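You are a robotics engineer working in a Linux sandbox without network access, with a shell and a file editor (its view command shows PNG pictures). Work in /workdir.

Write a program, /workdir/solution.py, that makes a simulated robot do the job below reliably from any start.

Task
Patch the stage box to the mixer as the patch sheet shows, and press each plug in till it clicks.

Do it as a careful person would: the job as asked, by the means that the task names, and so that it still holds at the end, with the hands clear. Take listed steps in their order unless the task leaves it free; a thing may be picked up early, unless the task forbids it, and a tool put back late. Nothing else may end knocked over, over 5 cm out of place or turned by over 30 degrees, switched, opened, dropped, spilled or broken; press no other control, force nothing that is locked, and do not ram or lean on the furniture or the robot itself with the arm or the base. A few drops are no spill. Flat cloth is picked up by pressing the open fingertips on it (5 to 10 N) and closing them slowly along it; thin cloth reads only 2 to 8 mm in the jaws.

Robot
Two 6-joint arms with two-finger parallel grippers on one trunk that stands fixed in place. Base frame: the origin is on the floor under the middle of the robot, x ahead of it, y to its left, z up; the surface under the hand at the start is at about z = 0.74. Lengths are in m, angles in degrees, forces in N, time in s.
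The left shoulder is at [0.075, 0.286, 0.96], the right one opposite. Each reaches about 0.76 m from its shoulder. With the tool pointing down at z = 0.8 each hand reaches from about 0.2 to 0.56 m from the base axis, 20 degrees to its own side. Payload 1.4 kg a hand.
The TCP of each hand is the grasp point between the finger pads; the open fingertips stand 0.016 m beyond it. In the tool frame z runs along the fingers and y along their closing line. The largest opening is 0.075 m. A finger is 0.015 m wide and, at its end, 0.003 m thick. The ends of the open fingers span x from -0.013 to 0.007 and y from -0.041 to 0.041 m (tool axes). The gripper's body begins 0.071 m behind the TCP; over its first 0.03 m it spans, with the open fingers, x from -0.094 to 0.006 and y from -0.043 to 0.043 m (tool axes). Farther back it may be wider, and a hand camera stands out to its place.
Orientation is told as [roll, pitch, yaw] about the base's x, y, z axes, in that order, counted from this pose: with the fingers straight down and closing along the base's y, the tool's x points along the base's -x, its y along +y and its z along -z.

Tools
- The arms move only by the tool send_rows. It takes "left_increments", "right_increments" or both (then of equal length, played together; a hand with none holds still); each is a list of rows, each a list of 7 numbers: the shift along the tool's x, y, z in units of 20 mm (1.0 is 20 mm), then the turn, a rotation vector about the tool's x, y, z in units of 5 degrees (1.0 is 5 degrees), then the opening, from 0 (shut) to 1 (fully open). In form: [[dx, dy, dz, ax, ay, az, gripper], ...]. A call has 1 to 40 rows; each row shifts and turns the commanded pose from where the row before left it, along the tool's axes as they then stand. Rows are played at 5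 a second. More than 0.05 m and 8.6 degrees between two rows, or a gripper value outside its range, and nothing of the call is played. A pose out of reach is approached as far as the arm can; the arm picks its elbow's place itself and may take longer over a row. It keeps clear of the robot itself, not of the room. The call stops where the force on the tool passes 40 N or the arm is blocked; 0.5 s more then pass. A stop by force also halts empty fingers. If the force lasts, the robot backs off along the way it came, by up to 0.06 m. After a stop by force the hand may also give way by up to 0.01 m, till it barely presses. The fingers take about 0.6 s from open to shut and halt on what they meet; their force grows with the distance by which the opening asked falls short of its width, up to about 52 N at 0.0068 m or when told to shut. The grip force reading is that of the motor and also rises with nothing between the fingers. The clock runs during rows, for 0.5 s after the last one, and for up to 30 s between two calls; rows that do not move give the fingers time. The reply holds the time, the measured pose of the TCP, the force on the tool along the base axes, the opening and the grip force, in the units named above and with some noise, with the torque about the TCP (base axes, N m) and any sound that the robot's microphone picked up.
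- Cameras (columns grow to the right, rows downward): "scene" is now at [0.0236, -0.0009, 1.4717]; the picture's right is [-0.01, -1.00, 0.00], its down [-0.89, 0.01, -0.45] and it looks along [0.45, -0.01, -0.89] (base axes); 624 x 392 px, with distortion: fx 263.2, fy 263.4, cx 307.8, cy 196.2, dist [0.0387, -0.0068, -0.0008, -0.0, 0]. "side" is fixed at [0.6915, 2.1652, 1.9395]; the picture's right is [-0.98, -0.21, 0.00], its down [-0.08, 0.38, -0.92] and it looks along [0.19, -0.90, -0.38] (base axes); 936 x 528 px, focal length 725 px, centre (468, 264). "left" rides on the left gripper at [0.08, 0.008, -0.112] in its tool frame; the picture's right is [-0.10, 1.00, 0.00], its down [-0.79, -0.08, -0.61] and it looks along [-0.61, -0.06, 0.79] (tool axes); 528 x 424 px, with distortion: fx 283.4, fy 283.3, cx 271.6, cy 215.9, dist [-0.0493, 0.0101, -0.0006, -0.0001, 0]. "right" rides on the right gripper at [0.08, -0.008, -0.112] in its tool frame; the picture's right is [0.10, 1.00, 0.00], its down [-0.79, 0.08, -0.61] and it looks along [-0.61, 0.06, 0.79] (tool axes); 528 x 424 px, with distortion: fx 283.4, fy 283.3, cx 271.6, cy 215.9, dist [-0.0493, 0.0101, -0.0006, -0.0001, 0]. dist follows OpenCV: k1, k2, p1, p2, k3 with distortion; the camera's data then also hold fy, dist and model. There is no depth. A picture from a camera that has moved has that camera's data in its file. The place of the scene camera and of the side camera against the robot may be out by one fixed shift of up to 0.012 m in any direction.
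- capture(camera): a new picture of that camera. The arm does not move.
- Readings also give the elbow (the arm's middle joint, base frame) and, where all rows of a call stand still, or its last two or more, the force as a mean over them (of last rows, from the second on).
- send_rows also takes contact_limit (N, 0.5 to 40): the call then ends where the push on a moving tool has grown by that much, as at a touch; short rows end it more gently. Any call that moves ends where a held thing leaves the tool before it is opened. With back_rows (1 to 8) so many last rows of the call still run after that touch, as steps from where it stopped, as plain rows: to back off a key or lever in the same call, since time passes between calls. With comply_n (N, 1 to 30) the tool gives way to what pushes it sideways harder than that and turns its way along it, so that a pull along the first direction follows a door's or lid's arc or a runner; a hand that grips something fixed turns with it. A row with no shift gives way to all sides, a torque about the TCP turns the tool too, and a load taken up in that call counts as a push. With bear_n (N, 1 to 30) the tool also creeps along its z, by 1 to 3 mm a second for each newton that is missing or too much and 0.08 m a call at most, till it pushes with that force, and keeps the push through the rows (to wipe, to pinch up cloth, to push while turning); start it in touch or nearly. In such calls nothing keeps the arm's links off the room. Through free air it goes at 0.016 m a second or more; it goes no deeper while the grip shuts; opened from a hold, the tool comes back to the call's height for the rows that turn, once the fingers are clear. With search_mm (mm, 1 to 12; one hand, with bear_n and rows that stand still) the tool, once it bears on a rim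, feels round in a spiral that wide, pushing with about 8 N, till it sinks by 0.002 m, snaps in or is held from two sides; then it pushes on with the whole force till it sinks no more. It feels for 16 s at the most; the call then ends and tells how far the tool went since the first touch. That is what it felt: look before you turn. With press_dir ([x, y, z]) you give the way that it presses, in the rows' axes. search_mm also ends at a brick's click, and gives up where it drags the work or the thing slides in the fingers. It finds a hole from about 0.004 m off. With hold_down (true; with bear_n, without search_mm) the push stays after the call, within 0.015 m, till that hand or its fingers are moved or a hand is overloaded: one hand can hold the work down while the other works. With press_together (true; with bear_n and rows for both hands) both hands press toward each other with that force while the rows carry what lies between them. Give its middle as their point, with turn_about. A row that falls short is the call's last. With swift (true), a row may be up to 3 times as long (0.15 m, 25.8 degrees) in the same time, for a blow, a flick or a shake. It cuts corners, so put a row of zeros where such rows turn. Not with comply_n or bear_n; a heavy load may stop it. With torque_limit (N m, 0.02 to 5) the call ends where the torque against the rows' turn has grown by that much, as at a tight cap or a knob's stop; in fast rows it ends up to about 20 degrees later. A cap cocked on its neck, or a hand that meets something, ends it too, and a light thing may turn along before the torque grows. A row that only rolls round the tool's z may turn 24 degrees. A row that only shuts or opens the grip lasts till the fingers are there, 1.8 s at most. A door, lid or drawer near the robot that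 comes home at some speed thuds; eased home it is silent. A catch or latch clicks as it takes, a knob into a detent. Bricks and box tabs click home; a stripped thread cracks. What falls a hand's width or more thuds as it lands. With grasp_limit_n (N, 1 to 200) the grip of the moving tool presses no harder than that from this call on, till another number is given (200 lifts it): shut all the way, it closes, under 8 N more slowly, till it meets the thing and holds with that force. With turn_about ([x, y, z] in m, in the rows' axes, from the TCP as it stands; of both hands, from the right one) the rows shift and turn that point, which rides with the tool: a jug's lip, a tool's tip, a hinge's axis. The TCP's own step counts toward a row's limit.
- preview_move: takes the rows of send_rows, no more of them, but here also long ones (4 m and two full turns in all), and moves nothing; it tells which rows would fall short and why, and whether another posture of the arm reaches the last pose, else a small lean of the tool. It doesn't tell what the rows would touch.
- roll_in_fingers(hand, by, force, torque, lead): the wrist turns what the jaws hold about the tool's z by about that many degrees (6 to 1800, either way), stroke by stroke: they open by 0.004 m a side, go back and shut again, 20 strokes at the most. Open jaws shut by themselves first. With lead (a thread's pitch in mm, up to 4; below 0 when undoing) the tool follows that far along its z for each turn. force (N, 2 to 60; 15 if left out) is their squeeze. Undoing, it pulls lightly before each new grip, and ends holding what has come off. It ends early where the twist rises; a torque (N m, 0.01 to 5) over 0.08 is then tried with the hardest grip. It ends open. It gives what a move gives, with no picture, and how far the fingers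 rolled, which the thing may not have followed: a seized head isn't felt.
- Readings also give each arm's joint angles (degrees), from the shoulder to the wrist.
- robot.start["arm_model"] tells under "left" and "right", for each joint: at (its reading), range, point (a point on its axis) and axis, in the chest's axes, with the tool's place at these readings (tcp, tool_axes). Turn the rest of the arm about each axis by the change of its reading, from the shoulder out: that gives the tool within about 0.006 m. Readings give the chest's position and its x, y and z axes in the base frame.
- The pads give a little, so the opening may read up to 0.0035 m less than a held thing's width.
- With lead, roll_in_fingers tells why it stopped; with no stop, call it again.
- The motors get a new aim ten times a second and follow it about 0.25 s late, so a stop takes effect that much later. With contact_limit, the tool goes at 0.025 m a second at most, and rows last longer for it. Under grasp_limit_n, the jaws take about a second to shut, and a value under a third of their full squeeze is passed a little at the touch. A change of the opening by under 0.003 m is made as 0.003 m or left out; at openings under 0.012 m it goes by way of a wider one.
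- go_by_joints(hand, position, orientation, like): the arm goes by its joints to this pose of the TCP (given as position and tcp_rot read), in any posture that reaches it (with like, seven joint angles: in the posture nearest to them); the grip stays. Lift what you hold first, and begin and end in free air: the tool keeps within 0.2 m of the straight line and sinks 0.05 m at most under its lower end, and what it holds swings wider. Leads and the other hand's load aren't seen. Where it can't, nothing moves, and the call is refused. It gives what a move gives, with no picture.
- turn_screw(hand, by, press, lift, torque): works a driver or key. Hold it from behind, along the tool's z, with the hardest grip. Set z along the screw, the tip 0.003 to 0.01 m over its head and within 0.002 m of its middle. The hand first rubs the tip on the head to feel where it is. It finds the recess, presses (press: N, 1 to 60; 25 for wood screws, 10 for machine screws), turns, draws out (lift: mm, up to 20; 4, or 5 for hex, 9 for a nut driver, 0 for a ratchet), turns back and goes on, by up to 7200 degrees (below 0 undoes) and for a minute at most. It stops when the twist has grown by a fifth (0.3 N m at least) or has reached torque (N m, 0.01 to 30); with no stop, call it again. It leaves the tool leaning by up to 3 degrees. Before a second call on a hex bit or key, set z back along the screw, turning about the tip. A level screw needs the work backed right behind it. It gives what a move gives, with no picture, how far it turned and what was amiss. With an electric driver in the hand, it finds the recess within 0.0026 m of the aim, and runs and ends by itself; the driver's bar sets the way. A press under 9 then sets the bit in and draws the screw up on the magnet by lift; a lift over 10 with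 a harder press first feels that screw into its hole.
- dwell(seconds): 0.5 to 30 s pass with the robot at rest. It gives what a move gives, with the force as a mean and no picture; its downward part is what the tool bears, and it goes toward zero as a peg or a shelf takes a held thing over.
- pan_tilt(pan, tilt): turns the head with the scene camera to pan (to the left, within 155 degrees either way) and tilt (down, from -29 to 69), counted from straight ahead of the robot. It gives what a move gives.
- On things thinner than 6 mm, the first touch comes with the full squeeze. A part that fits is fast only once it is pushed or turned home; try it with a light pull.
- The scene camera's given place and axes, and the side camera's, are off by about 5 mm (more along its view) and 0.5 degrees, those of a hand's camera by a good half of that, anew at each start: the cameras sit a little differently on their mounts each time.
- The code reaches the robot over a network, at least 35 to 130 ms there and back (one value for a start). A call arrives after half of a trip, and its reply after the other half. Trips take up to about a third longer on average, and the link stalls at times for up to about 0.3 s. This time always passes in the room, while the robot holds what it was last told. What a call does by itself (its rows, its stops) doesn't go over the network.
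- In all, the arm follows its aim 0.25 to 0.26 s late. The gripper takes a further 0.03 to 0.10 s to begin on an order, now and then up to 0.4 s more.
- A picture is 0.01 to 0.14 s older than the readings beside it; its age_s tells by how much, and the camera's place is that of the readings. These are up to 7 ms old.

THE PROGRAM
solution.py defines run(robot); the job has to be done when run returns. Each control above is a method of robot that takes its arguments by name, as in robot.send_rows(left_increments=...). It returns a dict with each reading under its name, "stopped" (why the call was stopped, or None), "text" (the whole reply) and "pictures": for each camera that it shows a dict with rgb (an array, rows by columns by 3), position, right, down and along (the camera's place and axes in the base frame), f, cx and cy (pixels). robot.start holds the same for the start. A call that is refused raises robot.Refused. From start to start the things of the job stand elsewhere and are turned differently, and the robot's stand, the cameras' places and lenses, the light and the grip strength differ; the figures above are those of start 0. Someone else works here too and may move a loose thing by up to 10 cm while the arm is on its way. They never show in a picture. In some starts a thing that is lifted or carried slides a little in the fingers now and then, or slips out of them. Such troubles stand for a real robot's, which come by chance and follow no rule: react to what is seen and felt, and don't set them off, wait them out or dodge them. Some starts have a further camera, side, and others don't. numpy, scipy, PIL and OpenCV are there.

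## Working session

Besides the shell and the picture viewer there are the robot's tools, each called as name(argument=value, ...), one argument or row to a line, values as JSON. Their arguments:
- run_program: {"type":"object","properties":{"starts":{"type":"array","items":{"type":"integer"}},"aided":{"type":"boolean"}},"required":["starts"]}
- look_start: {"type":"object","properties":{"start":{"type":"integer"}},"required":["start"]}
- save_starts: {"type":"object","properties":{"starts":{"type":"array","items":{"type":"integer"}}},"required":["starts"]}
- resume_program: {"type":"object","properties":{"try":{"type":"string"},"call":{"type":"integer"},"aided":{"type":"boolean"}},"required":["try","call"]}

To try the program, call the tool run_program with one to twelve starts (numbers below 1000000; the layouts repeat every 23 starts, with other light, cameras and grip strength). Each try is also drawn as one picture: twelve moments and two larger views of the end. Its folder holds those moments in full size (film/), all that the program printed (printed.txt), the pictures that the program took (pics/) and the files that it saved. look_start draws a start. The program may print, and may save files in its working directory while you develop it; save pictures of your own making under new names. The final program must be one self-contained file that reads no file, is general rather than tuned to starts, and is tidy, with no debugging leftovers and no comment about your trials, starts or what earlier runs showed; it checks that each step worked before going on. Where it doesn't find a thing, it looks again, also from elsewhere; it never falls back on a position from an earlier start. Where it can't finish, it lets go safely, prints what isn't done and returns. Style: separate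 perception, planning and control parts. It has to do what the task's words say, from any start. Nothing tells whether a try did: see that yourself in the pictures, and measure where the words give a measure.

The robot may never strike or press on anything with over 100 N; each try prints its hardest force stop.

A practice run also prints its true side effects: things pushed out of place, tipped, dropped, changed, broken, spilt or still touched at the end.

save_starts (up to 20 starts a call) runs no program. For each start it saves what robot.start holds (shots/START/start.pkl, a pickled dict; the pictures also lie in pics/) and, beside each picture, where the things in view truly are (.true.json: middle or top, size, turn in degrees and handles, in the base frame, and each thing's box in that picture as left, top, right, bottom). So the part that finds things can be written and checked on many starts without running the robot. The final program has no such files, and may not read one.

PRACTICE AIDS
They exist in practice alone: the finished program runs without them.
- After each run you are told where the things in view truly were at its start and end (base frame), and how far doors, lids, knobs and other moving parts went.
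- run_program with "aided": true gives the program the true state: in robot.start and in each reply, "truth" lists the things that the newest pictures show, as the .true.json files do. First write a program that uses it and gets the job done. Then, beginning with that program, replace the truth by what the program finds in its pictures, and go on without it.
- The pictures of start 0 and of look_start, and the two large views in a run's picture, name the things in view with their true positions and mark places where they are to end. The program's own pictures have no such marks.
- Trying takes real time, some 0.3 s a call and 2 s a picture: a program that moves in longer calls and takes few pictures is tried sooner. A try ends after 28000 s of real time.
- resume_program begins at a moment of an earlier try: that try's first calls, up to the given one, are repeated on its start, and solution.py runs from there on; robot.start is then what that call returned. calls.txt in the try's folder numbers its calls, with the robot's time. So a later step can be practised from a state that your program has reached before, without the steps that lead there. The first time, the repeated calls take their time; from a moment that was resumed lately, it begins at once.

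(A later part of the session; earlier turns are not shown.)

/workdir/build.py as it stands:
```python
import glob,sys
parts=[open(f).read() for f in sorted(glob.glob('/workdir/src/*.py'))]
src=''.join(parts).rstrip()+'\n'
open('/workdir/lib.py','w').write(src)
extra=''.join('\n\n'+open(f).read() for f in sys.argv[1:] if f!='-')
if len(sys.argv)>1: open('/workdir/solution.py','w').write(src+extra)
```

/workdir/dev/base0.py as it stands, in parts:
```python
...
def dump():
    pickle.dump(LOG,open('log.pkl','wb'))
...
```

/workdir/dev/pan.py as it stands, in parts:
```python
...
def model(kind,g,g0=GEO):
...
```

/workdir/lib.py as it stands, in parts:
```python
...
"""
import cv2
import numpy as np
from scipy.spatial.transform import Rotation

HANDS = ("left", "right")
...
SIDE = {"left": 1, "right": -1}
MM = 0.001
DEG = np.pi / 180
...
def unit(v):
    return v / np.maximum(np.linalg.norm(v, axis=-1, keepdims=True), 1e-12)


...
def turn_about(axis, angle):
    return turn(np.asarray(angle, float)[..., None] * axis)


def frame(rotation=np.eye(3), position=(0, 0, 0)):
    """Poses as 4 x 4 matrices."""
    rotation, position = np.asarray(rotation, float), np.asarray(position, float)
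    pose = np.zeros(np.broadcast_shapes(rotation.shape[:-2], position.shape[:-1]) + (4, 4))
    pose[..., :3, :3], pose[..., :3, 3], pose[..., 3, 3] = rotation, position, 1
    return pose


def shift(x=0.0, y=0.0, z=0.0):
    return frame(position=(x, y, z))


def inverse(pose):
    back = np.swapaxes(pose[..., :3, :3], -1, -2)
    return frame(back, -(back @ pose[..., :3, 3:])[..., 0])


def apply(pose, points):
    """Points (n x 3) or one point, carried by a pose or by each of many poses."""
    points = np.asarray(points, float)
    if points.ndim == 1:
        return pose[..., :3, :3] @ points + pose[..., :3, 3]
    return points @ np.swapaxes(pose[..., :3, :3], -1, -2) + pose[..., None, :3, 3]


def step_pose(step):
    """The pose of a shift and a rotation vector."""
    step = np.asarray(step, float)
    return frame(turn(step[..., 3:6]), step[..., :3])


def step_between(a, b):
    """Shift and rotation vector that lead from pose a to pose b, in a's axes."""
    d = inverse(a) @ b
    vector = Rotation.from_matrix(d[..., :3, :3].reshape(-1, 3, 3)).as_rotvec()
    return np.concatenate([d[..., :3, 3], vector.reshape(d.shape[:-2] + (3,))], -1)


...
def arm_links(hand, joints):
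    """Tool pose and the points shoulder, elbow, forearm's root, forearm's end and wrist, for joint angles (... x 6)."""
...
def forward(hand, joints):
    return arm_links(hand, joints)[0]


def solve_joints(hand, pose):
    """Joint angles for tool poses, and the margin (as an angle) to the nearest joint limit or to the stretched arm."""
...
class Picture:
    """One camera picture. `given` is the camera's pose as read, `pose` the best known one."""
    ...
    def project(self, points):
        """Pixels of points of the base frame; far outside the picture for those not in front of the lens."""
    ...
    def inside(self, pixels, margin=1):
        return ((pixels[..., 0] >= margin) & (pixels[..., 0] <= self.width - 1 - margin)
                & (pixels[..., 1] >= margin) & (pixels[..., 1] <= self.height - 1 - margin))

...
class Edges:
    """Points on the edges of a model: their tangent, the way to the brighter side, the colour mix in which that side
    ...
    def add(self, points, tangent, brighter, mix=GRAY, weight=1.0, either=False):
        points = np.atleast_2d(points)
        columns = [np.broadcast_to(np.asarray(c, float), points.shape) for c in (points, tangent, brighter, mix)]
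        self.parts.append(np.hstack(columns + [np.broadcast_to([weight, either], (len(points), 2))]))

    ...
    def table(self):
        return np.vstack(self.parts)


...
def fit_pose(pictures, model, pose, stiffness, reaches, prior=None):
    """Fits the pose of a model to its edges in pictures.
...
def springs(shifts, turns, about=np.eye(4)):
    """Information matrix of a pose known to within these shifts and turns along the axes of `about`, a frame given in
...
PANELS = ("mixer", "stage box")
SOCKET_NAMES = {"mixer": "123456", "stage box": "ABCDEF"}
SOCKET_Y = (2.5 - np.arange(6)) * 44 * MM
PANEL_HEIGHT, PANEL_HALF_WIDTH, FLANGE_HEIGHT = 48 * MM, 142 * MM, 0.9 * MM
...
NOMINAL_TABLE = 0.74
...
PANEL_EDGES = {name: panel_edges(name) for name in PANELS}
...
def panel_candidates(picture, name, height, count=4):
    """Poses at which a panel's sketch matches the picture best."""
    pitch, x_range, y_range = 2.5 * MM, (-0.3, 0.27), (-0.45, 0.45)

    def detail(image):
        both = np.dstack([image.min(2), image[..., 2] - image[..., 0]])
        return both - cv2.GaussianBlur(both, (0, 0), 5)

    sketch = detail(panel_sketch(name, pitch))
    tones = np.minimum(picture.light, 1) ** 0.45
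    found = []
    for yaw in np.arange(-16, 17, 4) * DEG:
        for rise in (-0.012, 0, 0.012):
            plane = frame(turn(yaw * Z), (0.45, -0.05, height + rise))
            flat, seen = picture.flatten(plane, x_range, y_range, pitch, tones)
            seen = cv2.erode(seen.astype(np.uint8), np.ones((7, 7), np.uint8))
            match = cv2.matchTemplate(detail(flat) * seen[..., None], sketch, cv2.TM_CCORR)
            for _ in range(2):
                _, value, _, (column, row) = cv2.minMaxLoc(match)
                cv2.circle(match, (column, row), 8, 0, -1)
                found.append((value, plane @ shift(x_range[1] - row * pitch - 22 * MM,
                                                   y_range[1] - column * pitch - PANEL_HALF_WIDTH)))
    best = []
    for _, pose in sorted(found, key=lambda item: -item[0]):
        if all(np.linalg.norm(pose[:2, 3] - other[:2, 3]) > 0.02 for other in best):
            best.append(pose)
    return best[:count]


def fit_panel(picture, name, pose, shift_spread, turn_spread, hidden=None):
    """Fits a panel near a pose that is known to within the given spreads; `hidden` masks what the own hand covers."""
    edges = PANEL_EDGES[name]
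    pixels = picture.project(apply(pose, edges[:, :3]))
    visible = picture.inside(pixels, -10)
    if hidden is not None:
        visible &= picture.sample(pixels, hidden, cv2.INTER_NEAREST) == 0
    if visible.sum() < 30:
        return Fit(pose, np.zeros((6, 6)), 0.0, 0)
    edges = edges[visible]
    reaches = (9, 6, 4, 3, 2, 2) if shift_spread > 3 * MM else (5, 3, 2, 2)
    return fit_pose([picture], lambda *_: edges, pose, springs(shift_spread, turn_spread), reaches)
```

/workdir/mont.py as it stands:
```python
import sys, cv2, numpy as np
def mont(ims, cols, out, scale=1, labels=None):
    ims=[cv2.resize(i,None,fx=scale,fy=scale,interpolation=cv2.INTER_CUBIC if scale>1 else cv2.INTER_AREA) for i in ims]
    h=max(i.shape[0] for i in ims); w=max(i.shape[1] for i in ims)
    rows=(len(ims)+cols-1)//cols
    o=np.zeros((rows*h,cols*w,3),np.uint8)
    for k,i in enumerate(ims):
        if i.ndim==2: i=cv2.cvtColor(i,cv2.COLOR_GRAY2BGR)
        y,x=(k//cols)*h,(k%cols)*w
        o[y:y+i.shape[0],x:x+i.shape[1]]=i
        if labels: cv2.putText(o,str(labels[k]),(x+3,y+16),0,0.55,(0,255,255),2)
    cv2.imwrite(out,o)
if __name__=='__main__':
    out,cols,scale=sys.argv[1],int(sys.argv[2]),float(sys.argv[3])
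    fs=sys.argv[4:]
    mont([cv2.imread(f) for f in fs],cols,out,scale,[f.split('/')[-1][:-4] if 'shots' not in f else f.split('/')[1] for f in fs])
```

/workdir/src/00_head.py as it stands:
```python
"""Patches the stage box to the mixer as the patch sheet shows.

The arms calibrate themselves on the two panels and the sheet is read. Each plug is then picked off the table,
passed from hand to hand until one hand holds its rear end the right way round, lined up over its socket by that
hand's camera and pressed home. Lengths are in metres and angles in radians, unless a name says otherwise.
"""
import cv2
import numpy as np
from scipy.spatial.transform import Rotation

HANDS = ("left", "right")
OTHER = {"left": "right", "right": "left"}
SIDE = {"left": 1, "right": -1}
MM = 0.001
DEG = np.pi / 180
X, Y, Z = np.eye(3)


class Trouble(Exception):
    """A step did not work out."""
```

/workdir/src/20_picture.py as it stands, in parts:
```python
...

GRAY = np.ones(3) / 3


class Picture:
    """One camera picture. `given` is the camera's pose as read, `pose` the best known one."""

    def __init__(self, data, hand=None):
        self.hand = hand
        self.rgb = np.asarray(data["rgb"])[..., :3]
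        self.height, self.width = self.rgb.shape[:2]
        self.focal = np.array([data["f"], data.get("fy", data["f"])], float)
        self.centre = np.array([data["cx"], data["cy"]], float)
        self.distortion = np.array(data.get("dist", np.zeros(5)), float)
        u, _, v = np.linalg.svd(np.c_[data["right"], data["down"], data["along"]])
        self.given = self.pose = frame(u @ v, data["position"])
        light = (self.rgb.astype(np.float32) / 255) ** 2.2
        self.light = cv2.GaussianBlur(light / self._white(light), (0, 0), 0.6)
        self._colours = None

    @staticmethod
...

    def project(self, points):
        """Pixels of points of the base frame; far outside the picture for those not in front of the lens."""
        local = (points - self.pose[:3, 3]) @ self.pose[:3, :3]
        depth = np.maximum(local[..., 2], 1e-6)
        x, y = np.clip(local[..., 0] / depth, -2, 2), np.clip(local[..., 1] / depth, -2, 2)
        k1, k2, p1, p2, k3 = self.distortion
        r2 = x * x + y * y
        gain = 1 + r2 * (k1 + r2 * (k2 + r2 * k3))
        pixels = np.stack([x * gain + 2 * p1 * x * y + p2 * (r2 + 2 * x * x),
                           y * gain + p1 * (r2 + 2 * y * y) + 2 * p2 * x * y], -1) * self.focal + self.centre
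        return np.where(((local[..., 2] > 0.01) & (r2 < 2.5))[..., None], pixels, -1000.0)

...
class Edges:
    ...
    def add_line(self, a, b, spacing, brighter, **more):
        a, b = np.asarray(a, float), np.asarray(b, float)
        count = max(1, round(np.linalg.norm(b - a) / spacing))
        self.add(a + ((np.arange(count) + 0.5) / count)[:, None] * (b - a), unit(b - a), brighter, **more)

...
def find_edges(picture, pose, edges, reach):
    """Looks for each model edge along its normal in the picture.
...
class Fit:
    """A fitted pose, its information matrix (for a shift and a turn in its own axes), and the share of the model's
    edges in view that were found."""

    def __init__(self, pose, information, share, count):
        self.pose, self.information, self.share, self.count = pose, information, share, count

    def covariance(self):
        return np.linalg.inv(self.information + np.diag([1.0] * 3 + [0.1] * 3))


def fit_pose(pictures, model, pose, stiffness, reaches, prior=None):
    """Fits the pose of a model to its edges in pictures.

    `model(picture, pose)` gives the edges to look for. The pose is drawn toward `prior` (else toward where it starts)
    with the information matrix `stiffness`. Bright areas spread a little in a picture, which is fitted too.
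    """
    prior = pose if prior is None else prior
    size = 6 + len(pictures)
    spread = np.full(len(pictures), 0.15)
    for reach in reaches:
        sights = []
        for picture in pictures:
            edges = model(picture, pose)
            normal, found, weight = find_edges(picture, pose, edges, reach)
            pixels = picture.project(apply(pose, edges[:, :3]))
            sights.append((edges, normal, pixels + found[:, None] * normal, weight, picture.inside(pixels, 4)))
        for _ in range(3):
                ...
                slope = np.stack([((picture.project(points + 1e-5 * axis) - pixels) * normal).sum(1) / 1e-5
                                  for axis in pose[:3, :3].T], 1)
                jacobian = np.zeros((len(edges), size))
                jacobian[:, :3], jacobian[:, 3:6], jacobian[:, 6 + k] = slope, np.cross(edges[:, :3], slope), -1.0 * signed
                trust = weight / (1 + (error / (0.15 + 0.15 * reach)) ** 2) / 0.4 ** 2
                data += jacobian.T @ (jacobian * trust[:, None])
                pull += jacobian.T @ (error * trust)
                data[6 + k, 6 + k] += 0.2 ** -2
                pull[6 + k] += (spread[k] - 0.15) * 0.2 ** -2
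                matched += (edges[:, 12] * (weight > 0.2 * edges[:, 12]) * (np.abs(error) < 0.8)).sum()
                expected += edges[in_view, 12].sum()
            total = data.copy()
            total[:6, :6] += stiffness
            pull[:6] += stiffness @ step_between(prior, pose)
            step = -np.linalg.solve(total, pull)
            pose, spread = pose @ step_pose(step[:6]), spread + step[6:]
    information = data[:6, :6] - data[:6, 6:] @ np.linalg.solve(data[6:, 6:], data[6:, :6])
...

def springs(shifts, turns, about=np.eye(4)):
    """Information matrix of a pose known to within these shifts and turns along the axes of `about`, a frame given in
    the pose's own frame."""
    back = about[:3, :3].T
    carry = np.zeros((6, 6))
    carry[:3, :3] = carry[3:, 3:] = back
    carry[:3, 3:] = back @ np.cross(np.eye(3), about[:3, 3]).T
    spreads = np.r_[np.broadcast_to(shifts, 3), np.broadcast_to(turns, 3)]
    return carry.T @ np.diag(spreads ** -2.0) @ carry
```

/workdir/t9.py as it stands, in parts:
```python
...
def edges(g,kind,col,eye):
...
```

View /workdir/v/b.png

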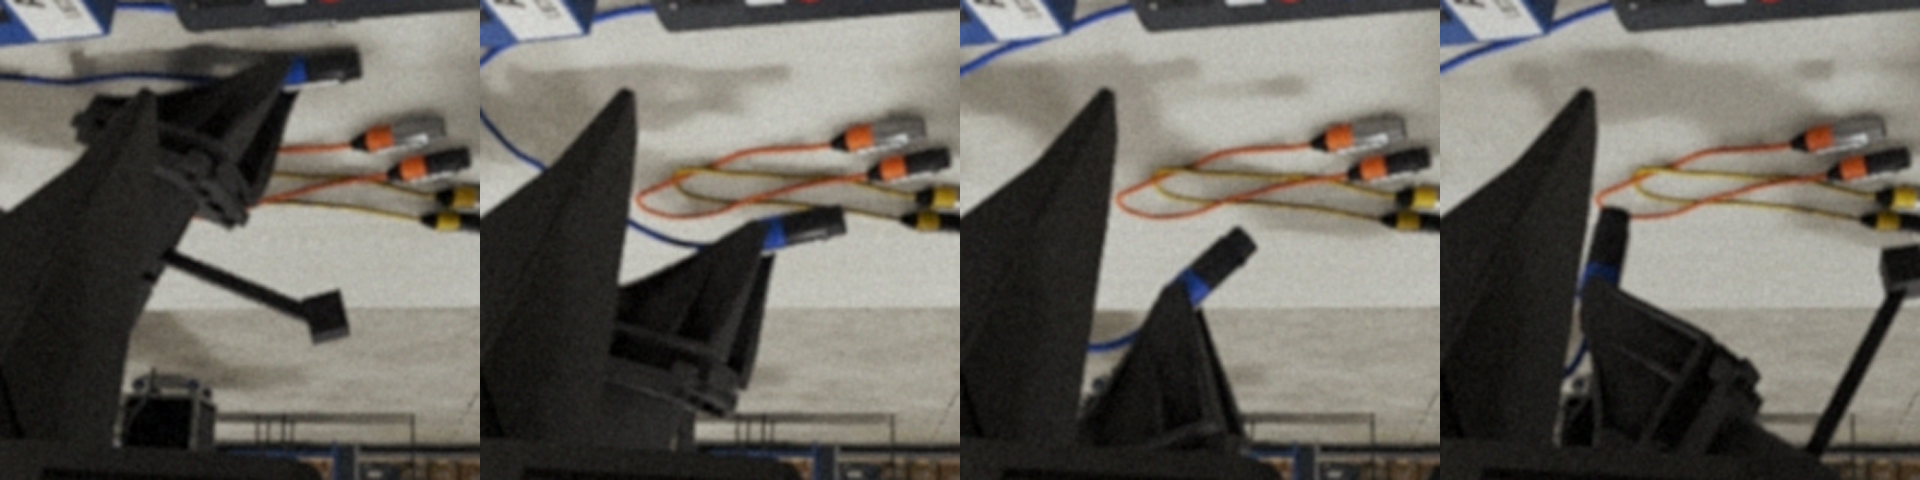

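```bash
cd /workdir; sed -i 's/^from scipy.spatial.transform import Rotation/from scipy.spatial import ConvexHull\nfrom scipy.spatial.transform import Rotation/' src/00_head.py
cat > src/12_gripper.py <<'E'
class Solid:
    """A convex solid: its bounding planes, and points on its edges."""

    def __init__(self, corners, spacing=0.02):
        corners = np.asarray(corners, float)
        hull = ConvexHull(corners)
        self.planes = np.unique(hull.equations.round(5), axis=0)
        touching = np.abs(corners @ self.planes[:, :3].T + self.planes[:, 3]) < 1e-4
        lines = [(a, b) for i, a in enumerate(corners) for j, b in enumerate(corners[:i])
                 if (touching[i] & touching[j]).sum() >= 2]
        self.points = np.vstack([corners] + [np.linspace(a, b, 2 + int(np.linalg.norm(b - a) / spacing))[1:-1]
                                             for a, b in lines])

    def gap(self, points):
        """A lower bound on the distance of points from the solid, negative inside."""
        return (points @ self.planes[:, :3].T + self.planes[:, 3]).max(-1)

    def blocks(self, eye, points, margin):
        """Whether the solid, grown by a margin, lies between the eye and each point."""
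        start = self.planes[:, :3] @ eye + self.planes[:, 3] - margin
        rate = (points - eye) @ self.planes[:, :3].T
        crossing = -start / np.where(np.abs(rate) < 1e-9, 1e-9, rate)
        enter = np.maximum(np.where(rate < 0, crossing, 0).max(-1), 0)
        return enter < np.minimum(np.where(rate >= 0, crossing, 1).min(-1), 1)


def box_corners(x, y, z):
    return np.array([(a, b, c) for a in x for b in y for c in z], float)


FULL_OPENING = 75 * MM
FINGERTIP = 16 * MM
CAMERA_MOUNT = {"left": step_pose([0.08018, 0.00765, -0.11135, -0.49633, -0.54757, 1.60148]),
                "right": step_pose([0.08079, -0.00806, -0.11138, -0.53319, -0.48375, 1.41534])}
FINGER_SECTIONS = [((-4, 7), (0, 2.5), (16,)), ((-27, 7), (0, 7), (-12,)), ((-66, 7), (1, 23), (-47,)),
                   ((-90, 7), (2, 24), (-66,))]


@lru_cache(maxsize=None)
def gripper_solids(hand, millimetres):
    """Fingers, body and camera of a gripper in its tool frame, for an opening in whole millimetres."""
    sections = [box_corners(*section) + millimetres / 2 * Y for section in FINGER_SECTIONS]
    parts = [np.vstack(part) * (1, side, 1) for side in (-1, 1) for part in (sections[:2], sections[1:])]
    parts += [box_corners((-94, 7), (-50, 50), (-86, -64)), box_corners((-80, -8), (-36, 36), (-160, -86))]
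    solids = [Solid(part * MM, 0.012 if k in (0, 2) else 0.02) for k, part in enumerate(parts)]
    camera = apply(CAMERA_MOUNT[hand], box_corners((-14, 14), (-14, 14), (-26, 2)) * MM)
    stalk = box_corners((-10, 80), (-5, 5), (-128, -116)) * MM + 8 * MM * SIDE[hand] * Y
    return solids + [Solid(stalk), Solid(camera)]


E
sed -i 's/^import cv2/from functools import lru_cache\n\nimport cv2/' src/00_head.py
python3 build.py; cat > t11.py <<'E'
from lib import *
import pickle
from mont import mont
from scipy.optimize import least_squares
np.set_printoptions(precision=2,suppress=True,linewidth=200)
P0=np.array([2.0,6.3,-12,22,-46.5,16, -4,15.5,0,-17,-1,0,-46,-43,0])
def fe(P,w):
    E=Edges()
    for s in(-1,1):
        f=lambda x,y,z:np.array([x,s*(y+w/2),z])*MM
        tip,kink,sh=f(7,P[0],P[5]),f(7,P[1],P[2]),f(7,P[3],P[4])
        for a,b,n in((tip,kink,8),(kink,sh,12)):
            t=np.linspace(.12,.88,n)[:,None];E.add(a+t*(b-a),unit(b-a),s*Y)
        E.add([f(7,P[0]*.5,P[5])],Y,Z,weight=3)
        a,b=f(P[9],P[11],P[10]),f(P[12],P[14],P[13]);t=np.linspace(0,.7,10)[:,None];E.add(a+t*(b-a),unit(b-a),-s*Y)
    return E.table()
ims=[];D={h:[] for h in HANDS}
for s in range(26):
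    d=pickle.load(open(f'shots/{s}/start.pkl','rb'))
    for h in HANDS:
        p=Picture(d['pictures'][h]);p.pose=CAMERA_MOUNT[h];e=fe(P0,75)
        F=[fit_pose([p],lambda *_:e,p.pose@shift(x,y,z)@inverse(p.pose),springs(0.005,0.004,p.pose),(12,8,5,3,2,2),np.eye(4)) for x in(-.004,.004) for y in(-.004,.004) for z in (-.004,.004)]
        f=max(F,key=lambda f:f.count);m=step_between(p.pose,inverse(f.pose)@p.pose)*[1e3,1e3,1e3,57,57,57];D[h].append(np.r_[m,f.share,np.mean([g.count>f.count-4 for g in F])])
        im=cv2.resize(p.rgb[...,::-1],None,fx=2,fy=2,interpolation=cv2.INTER_CUBIC)
        for q in p.project(apply(f.pose,e[:,:3])): cv2.circle(im,tuple(int(round(x)) for x in q*2+.5),1,(0,0,255),-1)
        ims.append(im[280:680,150:950])
for h in HANDS: print(np.array(D[h]));print(np.mean(D[h],0),np.std(D[h],0))
mont(ims[:6],2,'v/a.png')
E
python3 t11.py
```

```text
[[ 0.96 -0.29  8.69 -0.48  0.01 -0.14  0.68  0.62]
 [ 0.97 -1.   -1.94 -0.52  0.05  0.05  0.88  0.88]
 [ 1.15 -0.4  -0.6  -0.27 -0.07 -0.18  0.77  0.75]
 [-0.66  0.85 -5.79 -0.26 -0.05 -0.1   0.76  0.75]
 [ 1.98 -2.65  4.25 -0.35 -0.05 -0.37  0.7   0.12]
 [-1.48 -2.17  2.78 -0.44 -0.05 -0.14  0.73  0.5 ]
 [-0.09  0.58 -1.99 -0.39 -0.07 -0.19  0.83  1.  ]
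 [ 1.41 -0.37  2.27 -0.22 -0.03  0.09  0.7   0.5 ]
 [-0.83  2.73  1.74 -0.37 -0.05 -0.24  0.77  0.75]
 [-3.04 -1.62 -4.7  -0.18 -0.03 -0.11  0.73  0.38]
 [ 0.34  1.03  0.81 -0.25 -0.04 -0.1   0.77  0.75]
 [ 1.08 -3.32  1.05 -0.41 -0.04 -0.07  0.71  0.5 ]
 [ 1.33  1.63 -1.62 -0.46 -0.    0.01  0.88  0.75]
 [ 2.57  2.28  4.06 -0.37 -0.08 -0.28  0.73  0.5 ]
 [-1.38 -1.82  0.33 -0.3   0.02 -0.07  0.76  0.62]
 [ 3.09 -2.28  1.72 -0.23 -0.08  0.01  0.82  0.5 ]
 [-2.79 -2.91 -0.56 -0.44 -0.01 -0.13  0.83  0.25]
 [ 2.06 -0.52 -0.01 -0.34  0.09  0.04  0.76  0.5 ]
 [ 3.1  -1.8   0.92 -0.44  0.02 -0.16  0.71  0.5 ]
 [-1.28  0.32  1.87 -0.24  0.05  0.11  0.79  0.5 ]
 [ 2.09  1.17  1.33 -0.58 -0.   -0.32  0.76  0.5 ]
 [ 2.1   0.76 -3.87 -0.37  0.06  0.05  0.82  0.75]
 [-2.72  0.25 -1.11 -0.37 -0.05 -0.23  0.71  0.62]
 [ 1.37 -1.43  1.2  -0.39 -0.08 -0.37  0.68  0.62]
 [ 5.39 -4.01  5.76 -0.55 -0.1  -0.21  0.83  0.5 ]
 [ 0.43 -1.66  4.58 -0.36  0.11  0.01  0.79  0.5 ]]
[ 0.66 -0.64  0.82 -0.37 -0.02 -0.12  0.77  0.58] [1.98 1.72 3.15 0.1  0.05 0.14 0.06 0.18]
[[ 0.7   1.39  8.96 -0.62 -0.05  0.19  0.71  0.5 ]
 [ 1.72 -0.82 -0.47 -0.41  0.18  0.39  0.83  0.38]
 [ 0.22  1.47  4.77 -0.44  0.08  0.13  0.82  0.88]
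 [ 0.86 -2.05 -1.93 -0.54  0.04  0.1   0.77  0.62]
 [-0.51 -0.28 -0.38 -0.6  -0.16  0.13  0.8   0.5 ]
 [-2.12  0.07  1.97 -0.4  -0.01  0.19  0.76  0.62]
 [-0.33  0.47 -0.4  -0.37  0.06  0.29  0.74  0.75]
 [-1.61 -2.29  5.39 -0.5   0.08  0.24  0.79  0.5 ]
 [-1.59  0.98 -1.85 -0.47  0.08  0.09  0.79  0.75]
 [-1.66  2.56  4.78 -0.48  0.07  0.05  0.74  0.5 ]
 [ 2.87 -0.4   3.7  -0.4  -0.03  0.06  0.73  0.5 ]
 [ 1.83 -0.47 -2.12 -0.37  0.01  0.11  0.83  0.62]
 [ 3.93 -1.32 -3.77 -0.36  0.1   0.28  0.74  0.38]
 [ 2.86 -1.15 -3.05 -0.35  0.02  0.22  0.73  0.62]
 [-1.57 -0.95 -1.12 -0.26 -0.02 -0.08  0.73  0.62]
 [ 3.66 -0.38 -4.19 -0.36 -0.03  0.06  0.74  0.5 ]
 [-0.76 -4.05  6.96 -0.51 -0.04 -0.08  0.82  0.75]
 [-0.38  1.91  2.98 -0.55  0.14  0.33  0.82  0.88]
 [-0.13 -0.5   1.39 -0.51 -0.09 -0.17  0.91  0.5 ]
 [ 1.84 -0.18 -0.72 -0.35  0.2   0.37  0.82  0.75]
 [-0.25  0.4   1.36 -0.3   0.13  0.26  0.8   0.75]
 [ 3.47 -2.42  3.81 -0.49  0.04  0.22  0.67  0.38]
 [ 4.04  0.96  1.63 -0.43  0.17  0.22  0.89  0.5 ]
 [-0.99  1.7  -4.8  -0.1   0.03  0.4   0.74  0.62]
 [-1.71  0.7   2.92 -0.41  0.07  0.11  0.79  0.38]
 [ 1.6  -0.5   3.2  -0.39  0.08  0.14  0.76  0.75]]
[ 0.61 -0.2   1.12 -0.42  0.04  0.16  0.78  0.6 ] [1.93 1.47 3.48 0.11 0.08 0.14 0.05 0.15]
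```

View /workdir/v/a.png

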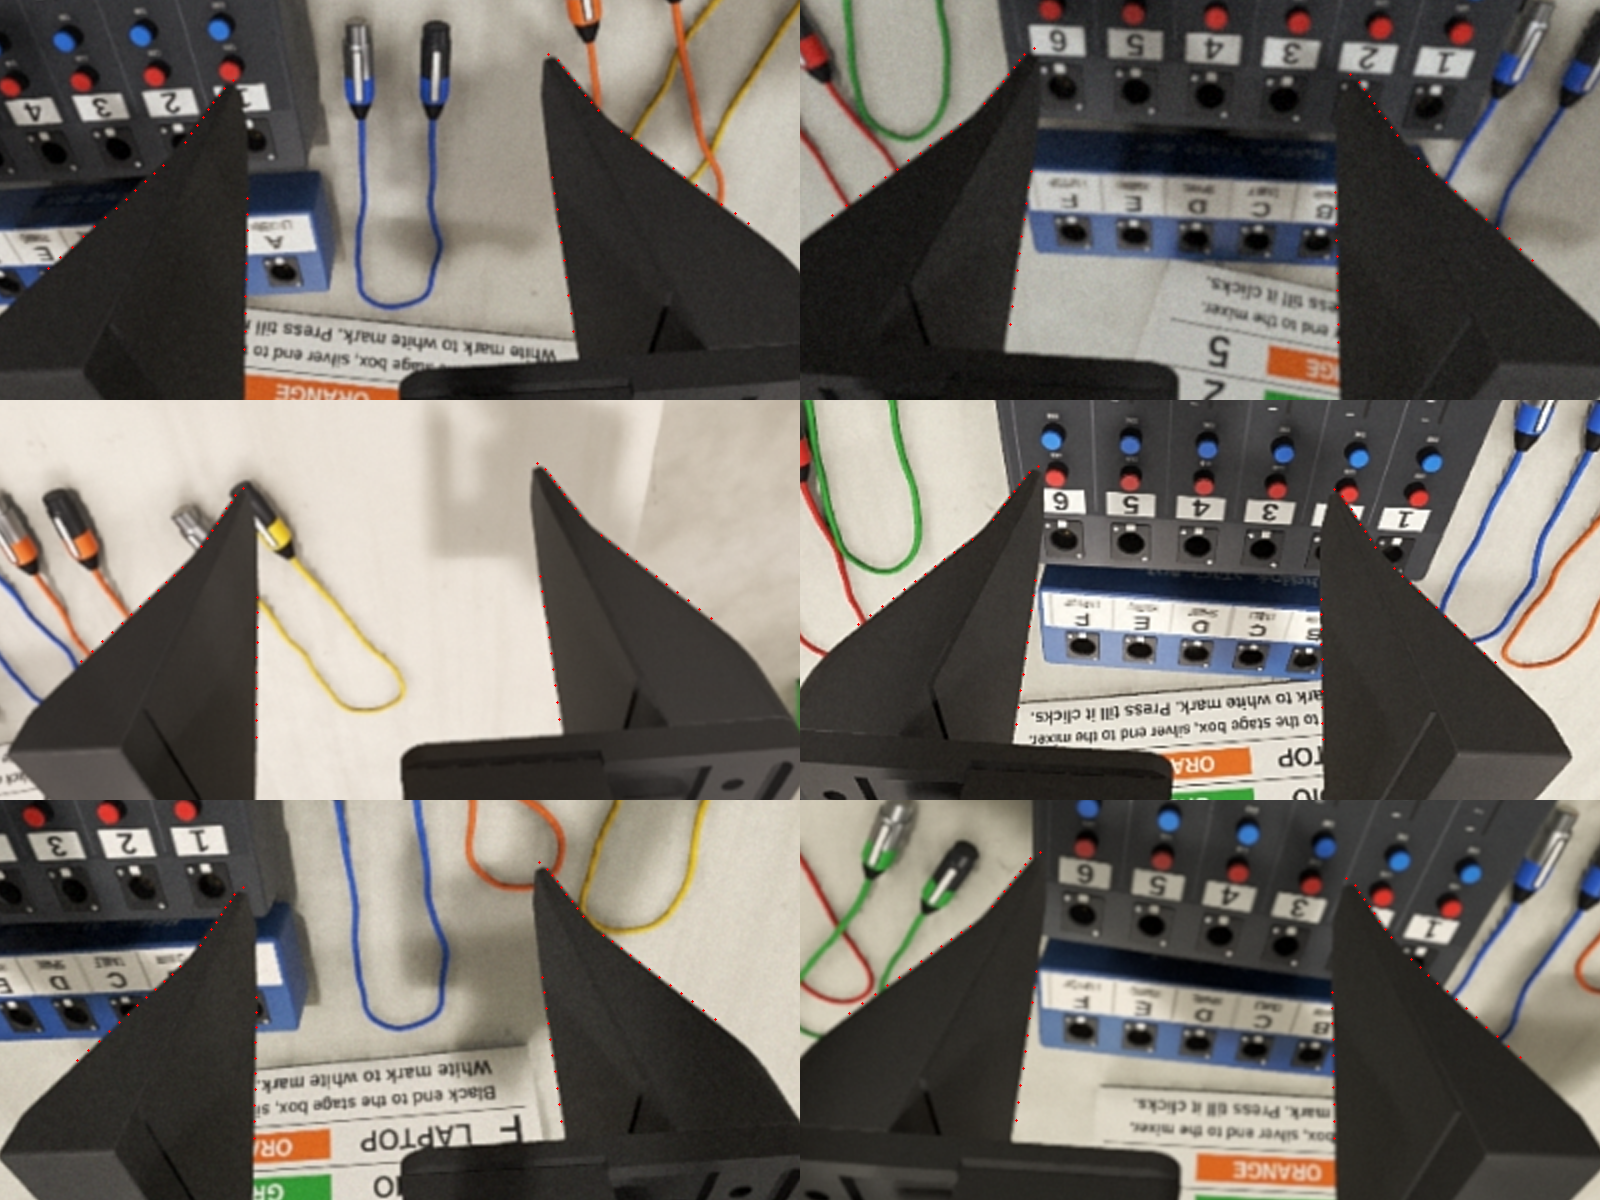

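```bash
cd /workdir; python3 - <<'E'
s=open('t11.py').read()
s=s[:s.index('ims=[];D=')].replace("E.add([f(7,P[0]*.5,P[5])],Y,Z,weight=3)","E.add([f(7,P[6],P[7])],Y,Z,weight=3)").replace("22,-46.5,16, -4,15.5,0,","22,-46.5,16, 1,14,0,")
s+='''
I=[]
for s in range(26):
    d=pickle.load(open(f'shots/{s}/start.pkl','rb'))
    for h in HANDS:
        p=Picture(d['pictures'][h]);p.pose=CAMERA_MOUNT[h];I.append([p,np.zeros(6)])
P=P0.copy();free=[0,1,2,3,7,9,11,12,14]
for it in range(4):
    e=fe(P,75);S=[]
    for i in I:
        p=i[0]
        F=[fit_pose([p],lambda *_:e,p.pose@shift(x,y,z)@inverse(p.pose),springs(0.005,0.004,p.pose),(12,8,5,3,2,2),np.eye(4)) for x in(-.004,.004) for y in(-.004,.004) for z in (-.004,.004)]
        f=max(F,key=lambda f:f.count);n,fo,w=find_edges(p,f.pose,e,3);S.append((n,p.project(apply(f.pose,e[:,:3]))+fo[:,None]*n,w,f.share));i[1]=step_between(p.pose,inverse(f.pose)@p.pose)
    Y0=np.array([i[1] for i in I]);print(np.mean([s[3] for s in S]),Y0.mean(0)*[1e3,1e3,1e3,57,57,57],Y0.std(0)*[1e3,1e3,1e3,57,57,57])
    def one(j,y,e):
        p=I[j][0];n,q,w,_=S[j];T=p.pose@inverse(p.pose@step_pose(y));r=(((p.project(apply(T,e[:,:3]))-q)*n).sum(1)-.1)*w/.4
        return np.r_[r,y/[.002,.002,.0035,.005,.005,.005]]
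    for k in range(3):
        A=np.eye(len(free))*.1;b=(P-P0)[free]*.1;st=[];e=fe(P,75);es=[fe(P+.01*np.eye(15)[m],75) for m in free]
        for j in range(len(I)):
            y=I[j][1];r=one(j,y,e);w=1/np.sqrt(1+r**2);w[-6:]=1
            Jy=np.array([(one(j,y+1e-6*u,e)-r)/1e-6*w for u in np.eye(6)]).T;Jp=np.array([(one(j,y,q)-r)/.01*w for q in es]).T;r=r*w
            H=np.linalg.pinv(Jy);Q=Jp-Jy@H@Jp;A+=Q.T@Q;b+=Q.T@r;st.append((H,Jp,r))
        dp=-np.linalg.solve(A,b);P[free]+=dp
        for i,(H,Jp,r) in zip(I,st): i[1]=i[1]-H@(r+Jp@dp)
    print(P)
'''
open('t12.py','w').write(s)
E
python3 t12.py
```

```text
0.839743589730866 [ 0.66 -0.4   1.02 -0.37  0.01  0.03] [1.94 1.63 3.42 0.13 0.11 0.18]
[  2.5    7.48 -12.07  21.81 -46.5   16.     1.    14.77   0.   -18.4   -1.    -0.07 -55.12 -43.     2.2 ]
0.9064685314547971 [ 0.54  0.21  0.6  -0.    0.06  0.04] [1.96 1.65 3.57 0.15 0.12 0.17]
[  2.51   7.5  -12.26  21.77 -46.5   16.     1.    14.55   0.   -18.56  -1.    -0.02 -56.16 -43.     2.49]
0.9070512820375389 [ 0.55  0.34  0.36 -0.01  0.05  0.04] [1.93 1.63 3.58 0.15 0.12 0.17]
[  2.49   7.51 -12.31  21.77 -46.5   16.     1.    14.53   0.   -18.65  -1.    -0.   -56.25 -43.     2.51]
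0.9079254079116517 [ 0.56  0.33  0.36 -0.01  0.05  0.04] [1.93 1.62 3.58 0.15 0.12 0.17]
[  2.5    7.5  -12.29  21.77 -46.5   16.     1.    14.52   0.   -18.64  -1.    -0.   -56.28 -43.     2.52]
```

```bash
cd /workdir; python3 - <<'E'
s=open('src/12_gripper.py').read()
s=s.replace("FINGER_SECTIONS = [((-4, 7), (0, 2.5), (16,)), ((-27, 7), (0, 7), (-12,)), ((-66, 7), (1, 23), (-47,)),\n                   ((-90, 7), (2, 24), (-66,))]",
"FINGER_SECTIONS = [((-4, 7), (0, 2.5), (16,)), ((-29, 7), (0.5, 7.5), (-12,)), ((-61, 7), (2, 22), (-47,)),\n                   ((-86, 7), (3, 24), (-66,))]")
s+='''def gripper_gap(hand, opening, points):
    """How far points, given in the tool frame, are from the gripper."""
    return np.min([solid.gap(points) for solid in gripper_solids(hand, round(opening / MM))], 0)


'''
open('src/12_gripper.py','w').write(s)
s=open('src/20_picture.py').read()
s=s.replace('''    """One camera picture. `given` is the camera's pose as read, `pose` the best known one."""

    def __init__(self, data, hand=None):
        self.hand = hand
''','''    """One camera picture. `pose` is the camera's, and `grippers` lists hand, tool pose and opening of each hand."""

    def __init__(self, data):
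''').replace("self.given = self.pose = frame(u @ v, data[\"position\"])","self.pose = frame(u @ v, data[\"position\"])\n        self.grippers = []").replace("        self._colours = None\n","        self.tones = np.minimum(self.light, 1.2) ** 0.45\n        self._shades = {}\n")
s=s.replace('''    def project(self''','''    def shade(self, colour):
        """An image of how far each pixel has a lead's colour, with its brightest and its darkest channel."""
        if colour not in self._shades:
            hue, saturation, value = cv2.split(cv2.cvtColor(self.tones, cv2.COLOR_RGB2HSV))
            low, high = HUES[colour]
            inside = ((hue - low) % 360 < high - low) * np.clip((saturation - 0.28) / 0.2, 0, 1)
            self._shades[colour] = np.dstack([inside * np.clip((value - 0.1) / 0.08, 0, 1), value, self.tones.min(2)])
        return self._shades[colour]

    def shows(self, points, margin=1.0 * MM):
        """Which points are in view and not behind a gripper."""
        seen = self.inside(self.project(points), 3)
        for hand, tool, opening in self.grippers:
            back = inverse(tool)
            eye, local = apply(back, self.pose[:3, 3]), apply(back, points)
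            for solid in gripper_solids(hand, round(opening / MM)):
                if solid.gap(eye) > 15 * MM:
                    seen &= ~solid.blocks(eye, local, margin)
        return seen

    def project(self''')
s=s.replace("GRAY = np.ones(3) / 3\n","""GRAY = np.ones(3) / 3
HUES = {"red": (-20, 12), "orange": (12, 35), "yellow": (35, 75), "green": (85, 165), "blue": (195, 250)}
COLOUR_MIXES = {"red": (1.2, -0.8, -0.4), "orange": (1.1, -0.2, -0.9), "yellow": (0.6, 0.6, -1.2),
                "green": (-1, 2, -1), "blue": (-1.1, -0.5, 1.6)}
""")
s=s.replace("np.full(len(pictures), 0.15)","np.full(len(pictures), 0.1)").replace("(spread[k] - 0.15)","(spread[k] - 0.1)")
a=s.index('def fit_pose');b=s.index('def springs')
s=s[:a]+'''def fit_pose(picture, model, pose, stiffness, reaches, prior=None):
    """Fits the pose of a model to its edges in a picture.

    `model(pose)` gives the edges to look for. The pose is drawn toward `prior` (else toward where it starts) with the
    information matrix `stiffness`. Bright areas spread a little in a picture, which is fitted too.
    """
    prior = pose if prior is None else prior
    usual_spread = spread = 0.1
    for reach in reaches:
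        edges = model(pose)
        if len(edges) < 12:
            return Fit(pose, np.zeros((6, 6)), 0.0, 0.0)
        normal, found, weight = find_edges(picture, pose, edges, reach)
        target = picture.project(apply(pose, edges[:, :3])) + found[:, None] * normal
        signed = 1.0 * (edges[:, 13] == 0)
        for _ in range(3):
            points = apply(pose, edges[:, :3])
            pixels = picture.project(points + 1e-5 * np.r_[np.zeros((1, 3)), pose[:3, :3].T][:, None])
            error = ((pixels[0] - target) * normal).sum(1) - spread * signed
            slope = ((pixels[1:] - pixels[0]) * normal).sum(2).T / 1e-5
            jacobian = np.c_[slope, np.cross(edges[:, :3], slope), -signed]
            trust = weight / (1 + (error / (0.15 + 0.15 * reach)) ** 2) / 0.4 ** 2
            data = jacobian.T @ (jacobian * trust[:, None]) + np.diag([0] * 6 + [0.15 ** -2])
            pull = jacobian.T @ (error * trust) + np.r_[stiffness @ step_between(prior, pose),
                                                        (spread - usual_spread) * 0.15 ** -2]
            step = -np.linalg.solve(data + np.pad(stiffness, (0, 1)), pull)
            pose, spread = pose @ step_pose(step[:6]), spread + step[6]
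    matched = edges[(weight > 0.2 * edges[:, 12]) & (np.abs(error) < 0.9), 12].sum()
    return Fit(pose, data[:6, :6] - np.outer(data[6, :6], data[6, :6]) / data[6, 6], matched, edges[:, 12].sum())


'''+s[b:]
s=s.replace('''    """A fitted pose, its information matrix (for a shift and a turn in its own axes), and the share of the model's
    edges in view that were found."""

    def __init__(self, pose, information, share, count):
        self.pose, self.information, self.share, self.count = pose, information, share, count
''','''    """A fitted pose, its information matrix (for a shift and a turn in its own axes), and how many of the model's
    edges in view were found."""

    def __init__(self, pose, information, count, expected):
        self.pose, self.information, self.count = pose, information, count
        self.share = count / max(expected, 1)
        self.merit = count - 0.6 * (expected - count)
''')
s=s.replace("        return np.where(((local[..., 2] > 0.01)","        return np.where(((local[..., 2] > 0.01)")
s+='''def finger_edges():
    """The outline of the fully open fingers as the hand's own camera sees it."""
    edges = Edges()
    for side in (-1, 1):
        end, tip, kink, shoulder, back, root = (np.array([
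            (7, 1, 14.5), (7, 2.5, 16), (7, 7.5, -12.3), (7, 21.8, -46.5), (-18.6, 0, -1), (-45, 1.8, -30.4)
        ]) * MM + FULL_OPENING / 2 * Y) * (1, side, 1)
        edges.add(end, Y, Z, weight=3)
        for a, b, outward in ((tip, kink, 1), (kink, shoulder, 1), (back, root, -1)):
            edges.add_line(a + 0.1 * (b - a), b - 0.1 * (b - a), 3 * MM, outward * side * Y)
    return edges.table()


def fit_mount(hand, pictures):
    """Fits the camera's pose on its gripper to the open fingers, in the mean of some pictures."""
    mean = copy(pictures[0])
    mean.light, mean.pose = np.mean([picture.light for picture in pictures], 0), CAMERA_MOUNT[hand]
    edges, stiffness = finger_edges(), springs(5 * MM, 0.25 * DEG, mean.pose)
    starts = mean.pose @ frame(position=box_corners(*[(-4 * MM, 4 * MM)] * 3)) @ inverse(mean.pose)
    return max((fit_pose(mean, lambda _: edges, start, stiffness, (12, 8, 5, 3, 2, 2), np.eye(4)) for start in starts),
               key=lambda fit: fit.count)


'''
open('src/20_picture.py','w').write(s)
s=open('src/30_panels.py').read()
s=s.replace("    tones = np.minimum(picture.light, 1) ** 0.45\n","").replace("pitch, tones)","pitch, picture.tones)")
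s=s[:s.index('def fit_panel')]+'''def fit_panel(picture, name, pose, shift_spread, turn_spread):
    """Fits a panel near a pose that is known to within the given spreads."""
    edges = PANEL_EDGES[name]
    reaches = (9, 6, 4, 3, 2, 2) if shift_spread > 3 * MM else (5, 3, 2, 2)
    return fit_pose(picture, lambda at: edges[picture.shows(apply(at, edges[:, :3]), 2 * MM)], pose,
                    springs(shift_spread, turn_spread), reaches)


def find_panel(picture, name, height):
    """Finds a panel anywhere in a picture, or None where it cannot be told from one that is a socket farther along."""
    def best(poses, spread):
        return max((fit_panel(picture, name, pose, spread, 4 * DEG) for pose in poses), key=lambda fit: fit.merit)

    fit = best(panel_candidates(picture, name, height), 0.02)
    for _ in range(3):
        rival = best([fit.pose @ shift(y=k * SOCKET_PITCH) for k in (-2, -1, 1, 2)], 3 * MM)
        if rival.merit < fit.merit - 8:
            return fit if fit.share > 0.6 and fit.count > 80 else None
        fit = max(fit, rival, key=lambda fit: fit.merit)
    return None


def socket_pose(panel, index):
    """The pose of a plug that is home in a socket."""
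    return panel @ shift(0, SOCKET_Y[index], FLANGE_HEIGHT)


'''
s=s.replace("SOCKET_Y = (2.5 - np.arange(6)) * 44 * MM","SOCKET_PITCH = 44 * MM\nSOCKET_Y = (2.5 - np.arange(6)) * SOCKET_PITCH")
open('src/30_panels.py','w').write(s)
s=open('src/00_head.py').read()
s=s.replace("from functools","from copy import copy\nfrom functools")
open('src/00_head.py','w').write(s)
E
cat > src/50_calibration.py <<'E'
# ======================================================================================================================
# Perception: where the hands truly are
# ======================================================================================================================

def weight_torques(hand, joints):
    """Rough torques (N m) that the arm's weight puts on its joints."""
    tool, links = arm_links(hand, joints[..., None, :] + 1e-5 * np.eye(7, 6, -1))
    energy = 9.81 * (links[..., 1:, 2] @ (0.6, 0.5, 0.9, 0.75) + 0.35 * tool[..., 2, 3])
    return (energy[..., :1] - energy[..., 1:]) / 1e-5


class Calibration:
    """The errors of each arm (joint offsets, sag, the camera's seat) and the places of the panels, fitted together to
    all views of the panels. A panel that has been moved gets a new place."""

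    SPREADS = np.r_[[2.5 * DEG] * 6, [0.15 * DEG] * 3, [0.5 * DEG] * 3, 2 * MM, 2 * MM, 3.5 * MM, [0.3 * DEG] * 3]

    def __init__(self):
        self.errors = np.zeros((2, 18))
        self.places = np.zeros((0, 4))
        self.place_of = {}
        self.sights = {hand: [] for hand in HANDS}
        self.mount_fits = {}

    def true_joints(self, hand, read, errors=None):
        errors = self.errors[HANDS.index(hand)] if errors is None else errors
        return read + errors[:6] + errors[6:12] * weight_torques(hand, read)

    def read_joints(self, hand, true):
        return 2 * true - self.true_joints(hand, true)

    def mount(self, hand, errors=None):
        return CAMERA_MOUNT[hand] @ step_pose((self.errors[HANDS.index(hand)] if errors is None else errors)[12:])

    def panel(self, name):
        return self._place_poses(self.places)[self.place_of[name]]

    def table(self):
        return np.median(self.places[:, 2]) - PANEL_HEIGHT if len(self.places) else NOMINAL_TABLE

    @staticmethod
    def _place_poses(places):
        return frame(turn_about(Z, places[:, 3]), places[:, :3])

    def add_sight(self, hand, read, camera, name, fit, moved=False):
        """Takes in a panel's fit, made with the camera at the given pose and the joints as read."""
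        if moved or name not in self.place_of:
            self.place_of[name] = len(self.places)
            self.places = np.vstack([self.places, [*fit.pose[:3, 3], np.arctan2(fit.pose[1, 0], fit.pose[0, 0])]])
        play = np.linalg.inv(springs(0.6 * MM, 0.12 * DEG, inverse(fit.pose) @ camera))
        whitening = np.linalg.inv(np.linalg.cholesky(4 * fit.covariance() + play))
        self.sights[hand].append((read, self.place_of[name], inverse(camera) @ fit.pose, whitening))

    def _misfits(self, values):
        """Whitened errors in rows of six: first those of the sights, then those against what is known beforehand."""
        errors, places = values[:36].reshape(2, 18), values[36:].reshape(-1, 4)
        seen, known = [], [errors / self.SPREADS]
        for hand, error in zip(HANDS, errors):
            if self.sights[hand]:
                read, place, sight, whitening = map(np.array, zip(*self.sights[hand]))
                camera = forward(hand, self.true_joints(hand, read, error)) @ self.mount(hand, error)
                seen.append((whitening @ step_between(camera @ sight, self._place_poses(places)[place])[..., None])[..., 0])
            if hand in self.mount_fits:
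                fit = self.mount_fits[hand]
                covariance = 4 * fit.covariance() + np.linalg.inv(springs(0.4 * MM, 0.1 * DEG))
                step = step_between(fit.pose, CAMERA_MOUNT[hand] @ inverse(self.mount(hand, error)))
                known.append(np.linalg.solve(np.linalg.cholesky(covariance), step))
        known += [(places[:1, 2] - NOMINAL_TABLE - PANEL_HEIGHT) / (4 * MM), np.diff(places[:, 2]) / (0.5 * MM)]
        return np.vstack(seen), np.concatenate([part.ravel() for part in known])

    def solve(self, rounds=3):
        """Refits everything; returns how badly each sight fits."""
        values = np.r_[self.errors.ravel(), self.places.ravel()]
        for _ in range(rounds):
            seen, known = self._misfits(values)
            weights = np.r_[np.repeat((1 + (seen ** 2).sum(1) / 25) ** -0.5, 6), np.ones(len(known))]
            misfit = np.r_[seen.ravel(), known]
            jacobian = np.array([np.concatenate([part.ravel() for part in self._misfits(values + 1e-6 * axis)]) - misfit
                                 for axis in np.eye(len(values))]).T / 1e-6
            values = values - np.linalg.lstsq(jacobian * weights[:, None], misfit * weights, rcond=None)[0]
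        self.errors, self.places = values[:36].reshape(2, 18), values[36:].reshape(-1, 4)
        return np.linalg.norm(self._misfits(values)[0], axis=1)


E
python3 build.py; cat > t13.py <<'E'
from lib import *
import pickle,time,sys
np.set_printoptions(precision=2,suppress=True,linewidth=200)
def mk(cal,c,r):
    p=Picture(r['pictures'][c]);rd=r['reading']
    q=solve_joints(c,p.pose@inverse(CAMERA_MOUNT[c]))[0];T=forward(c,cal.true_joints(c,q));p.pose=T@cal.mount(c);p.grippers=[(c,T,rd[c+'_gripper_width'])]
    return p,q
if __name__=='__main__':
  for run in sys.argv[1:]:
    L=[(c,r) for t,c,r in pickle.load(open(f'runs/{run}/log.pkl','rb')) if c in HANDS and t!='hand']
    cal=Calibration()
    for h in HANDS:
        f=fit_mount(h,[Picture(r['pictures'][c]) for c,r in L if c==h and r['reading'][h+'_gripper_width']>0.074] or [Picture(pickle.load(open('shots/%s/start.pkl'%run.split('start')[1],'rb'))['pictures'][h])]);cal.mount_fits[h]=f
        print(h,f.share,step_between(CAMERA_MOUNT[h],inverse(f.pose)@CAMERA_MOUNT[h])*[1e3,1e3,1e3,57,57,57])
    for c,r in L:
        p,q=mk(cal,c,r);o=c;t0=time.time()
        for n in PANELS:
            f=find_panel(p,n,0.788)
            if f is None: o+=' | none';continue
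            o+=' | %.2f %3d %s'%(f.share,f.count,step_between(cal.panel(n),f.pose)*[1e3,1e3,1e3,57,57,57] if n in cal.place_of else '')
            cal.add_sight(c,q,p.pose,n,f)
        t1=time.time()
        if cal.place_of: e=cal.solve()
        print(o,'%.1f %.1f'%(t1-t0,time.time()-t1))
    print(e);print(cal.errors[:,:12]/DEG,cal.errors[:,12:]*[1e3,1e3,1e3,57,57,57],cal.places*1000,sep='\n');print([t['centre'] for t in r['truth'] if 'mixer' in t['name']])
    pickle.dump(cal,open(f'runs/{run}/cal.pkl','wb'))
E
python3 t13.py 006_start7 007_start9
```

```text
Traceback (most recent call last):
  File "/workdir/t13.py", line 13, in <module>
    f=fit_mount(h,[Picture(r['pictures'][c]) for c,r in L if c==h and r['reading'][h+'_gripper_width']>0.074] or [Picture(pickle.load(open('shots/%s/start.pkl'%run.split('start')[1],'rb'))['pictures'][h])]);cal.mount_fits[h]=f
                                                                      ~^^^^^^^^^^^
KeyError: 'reading'
```

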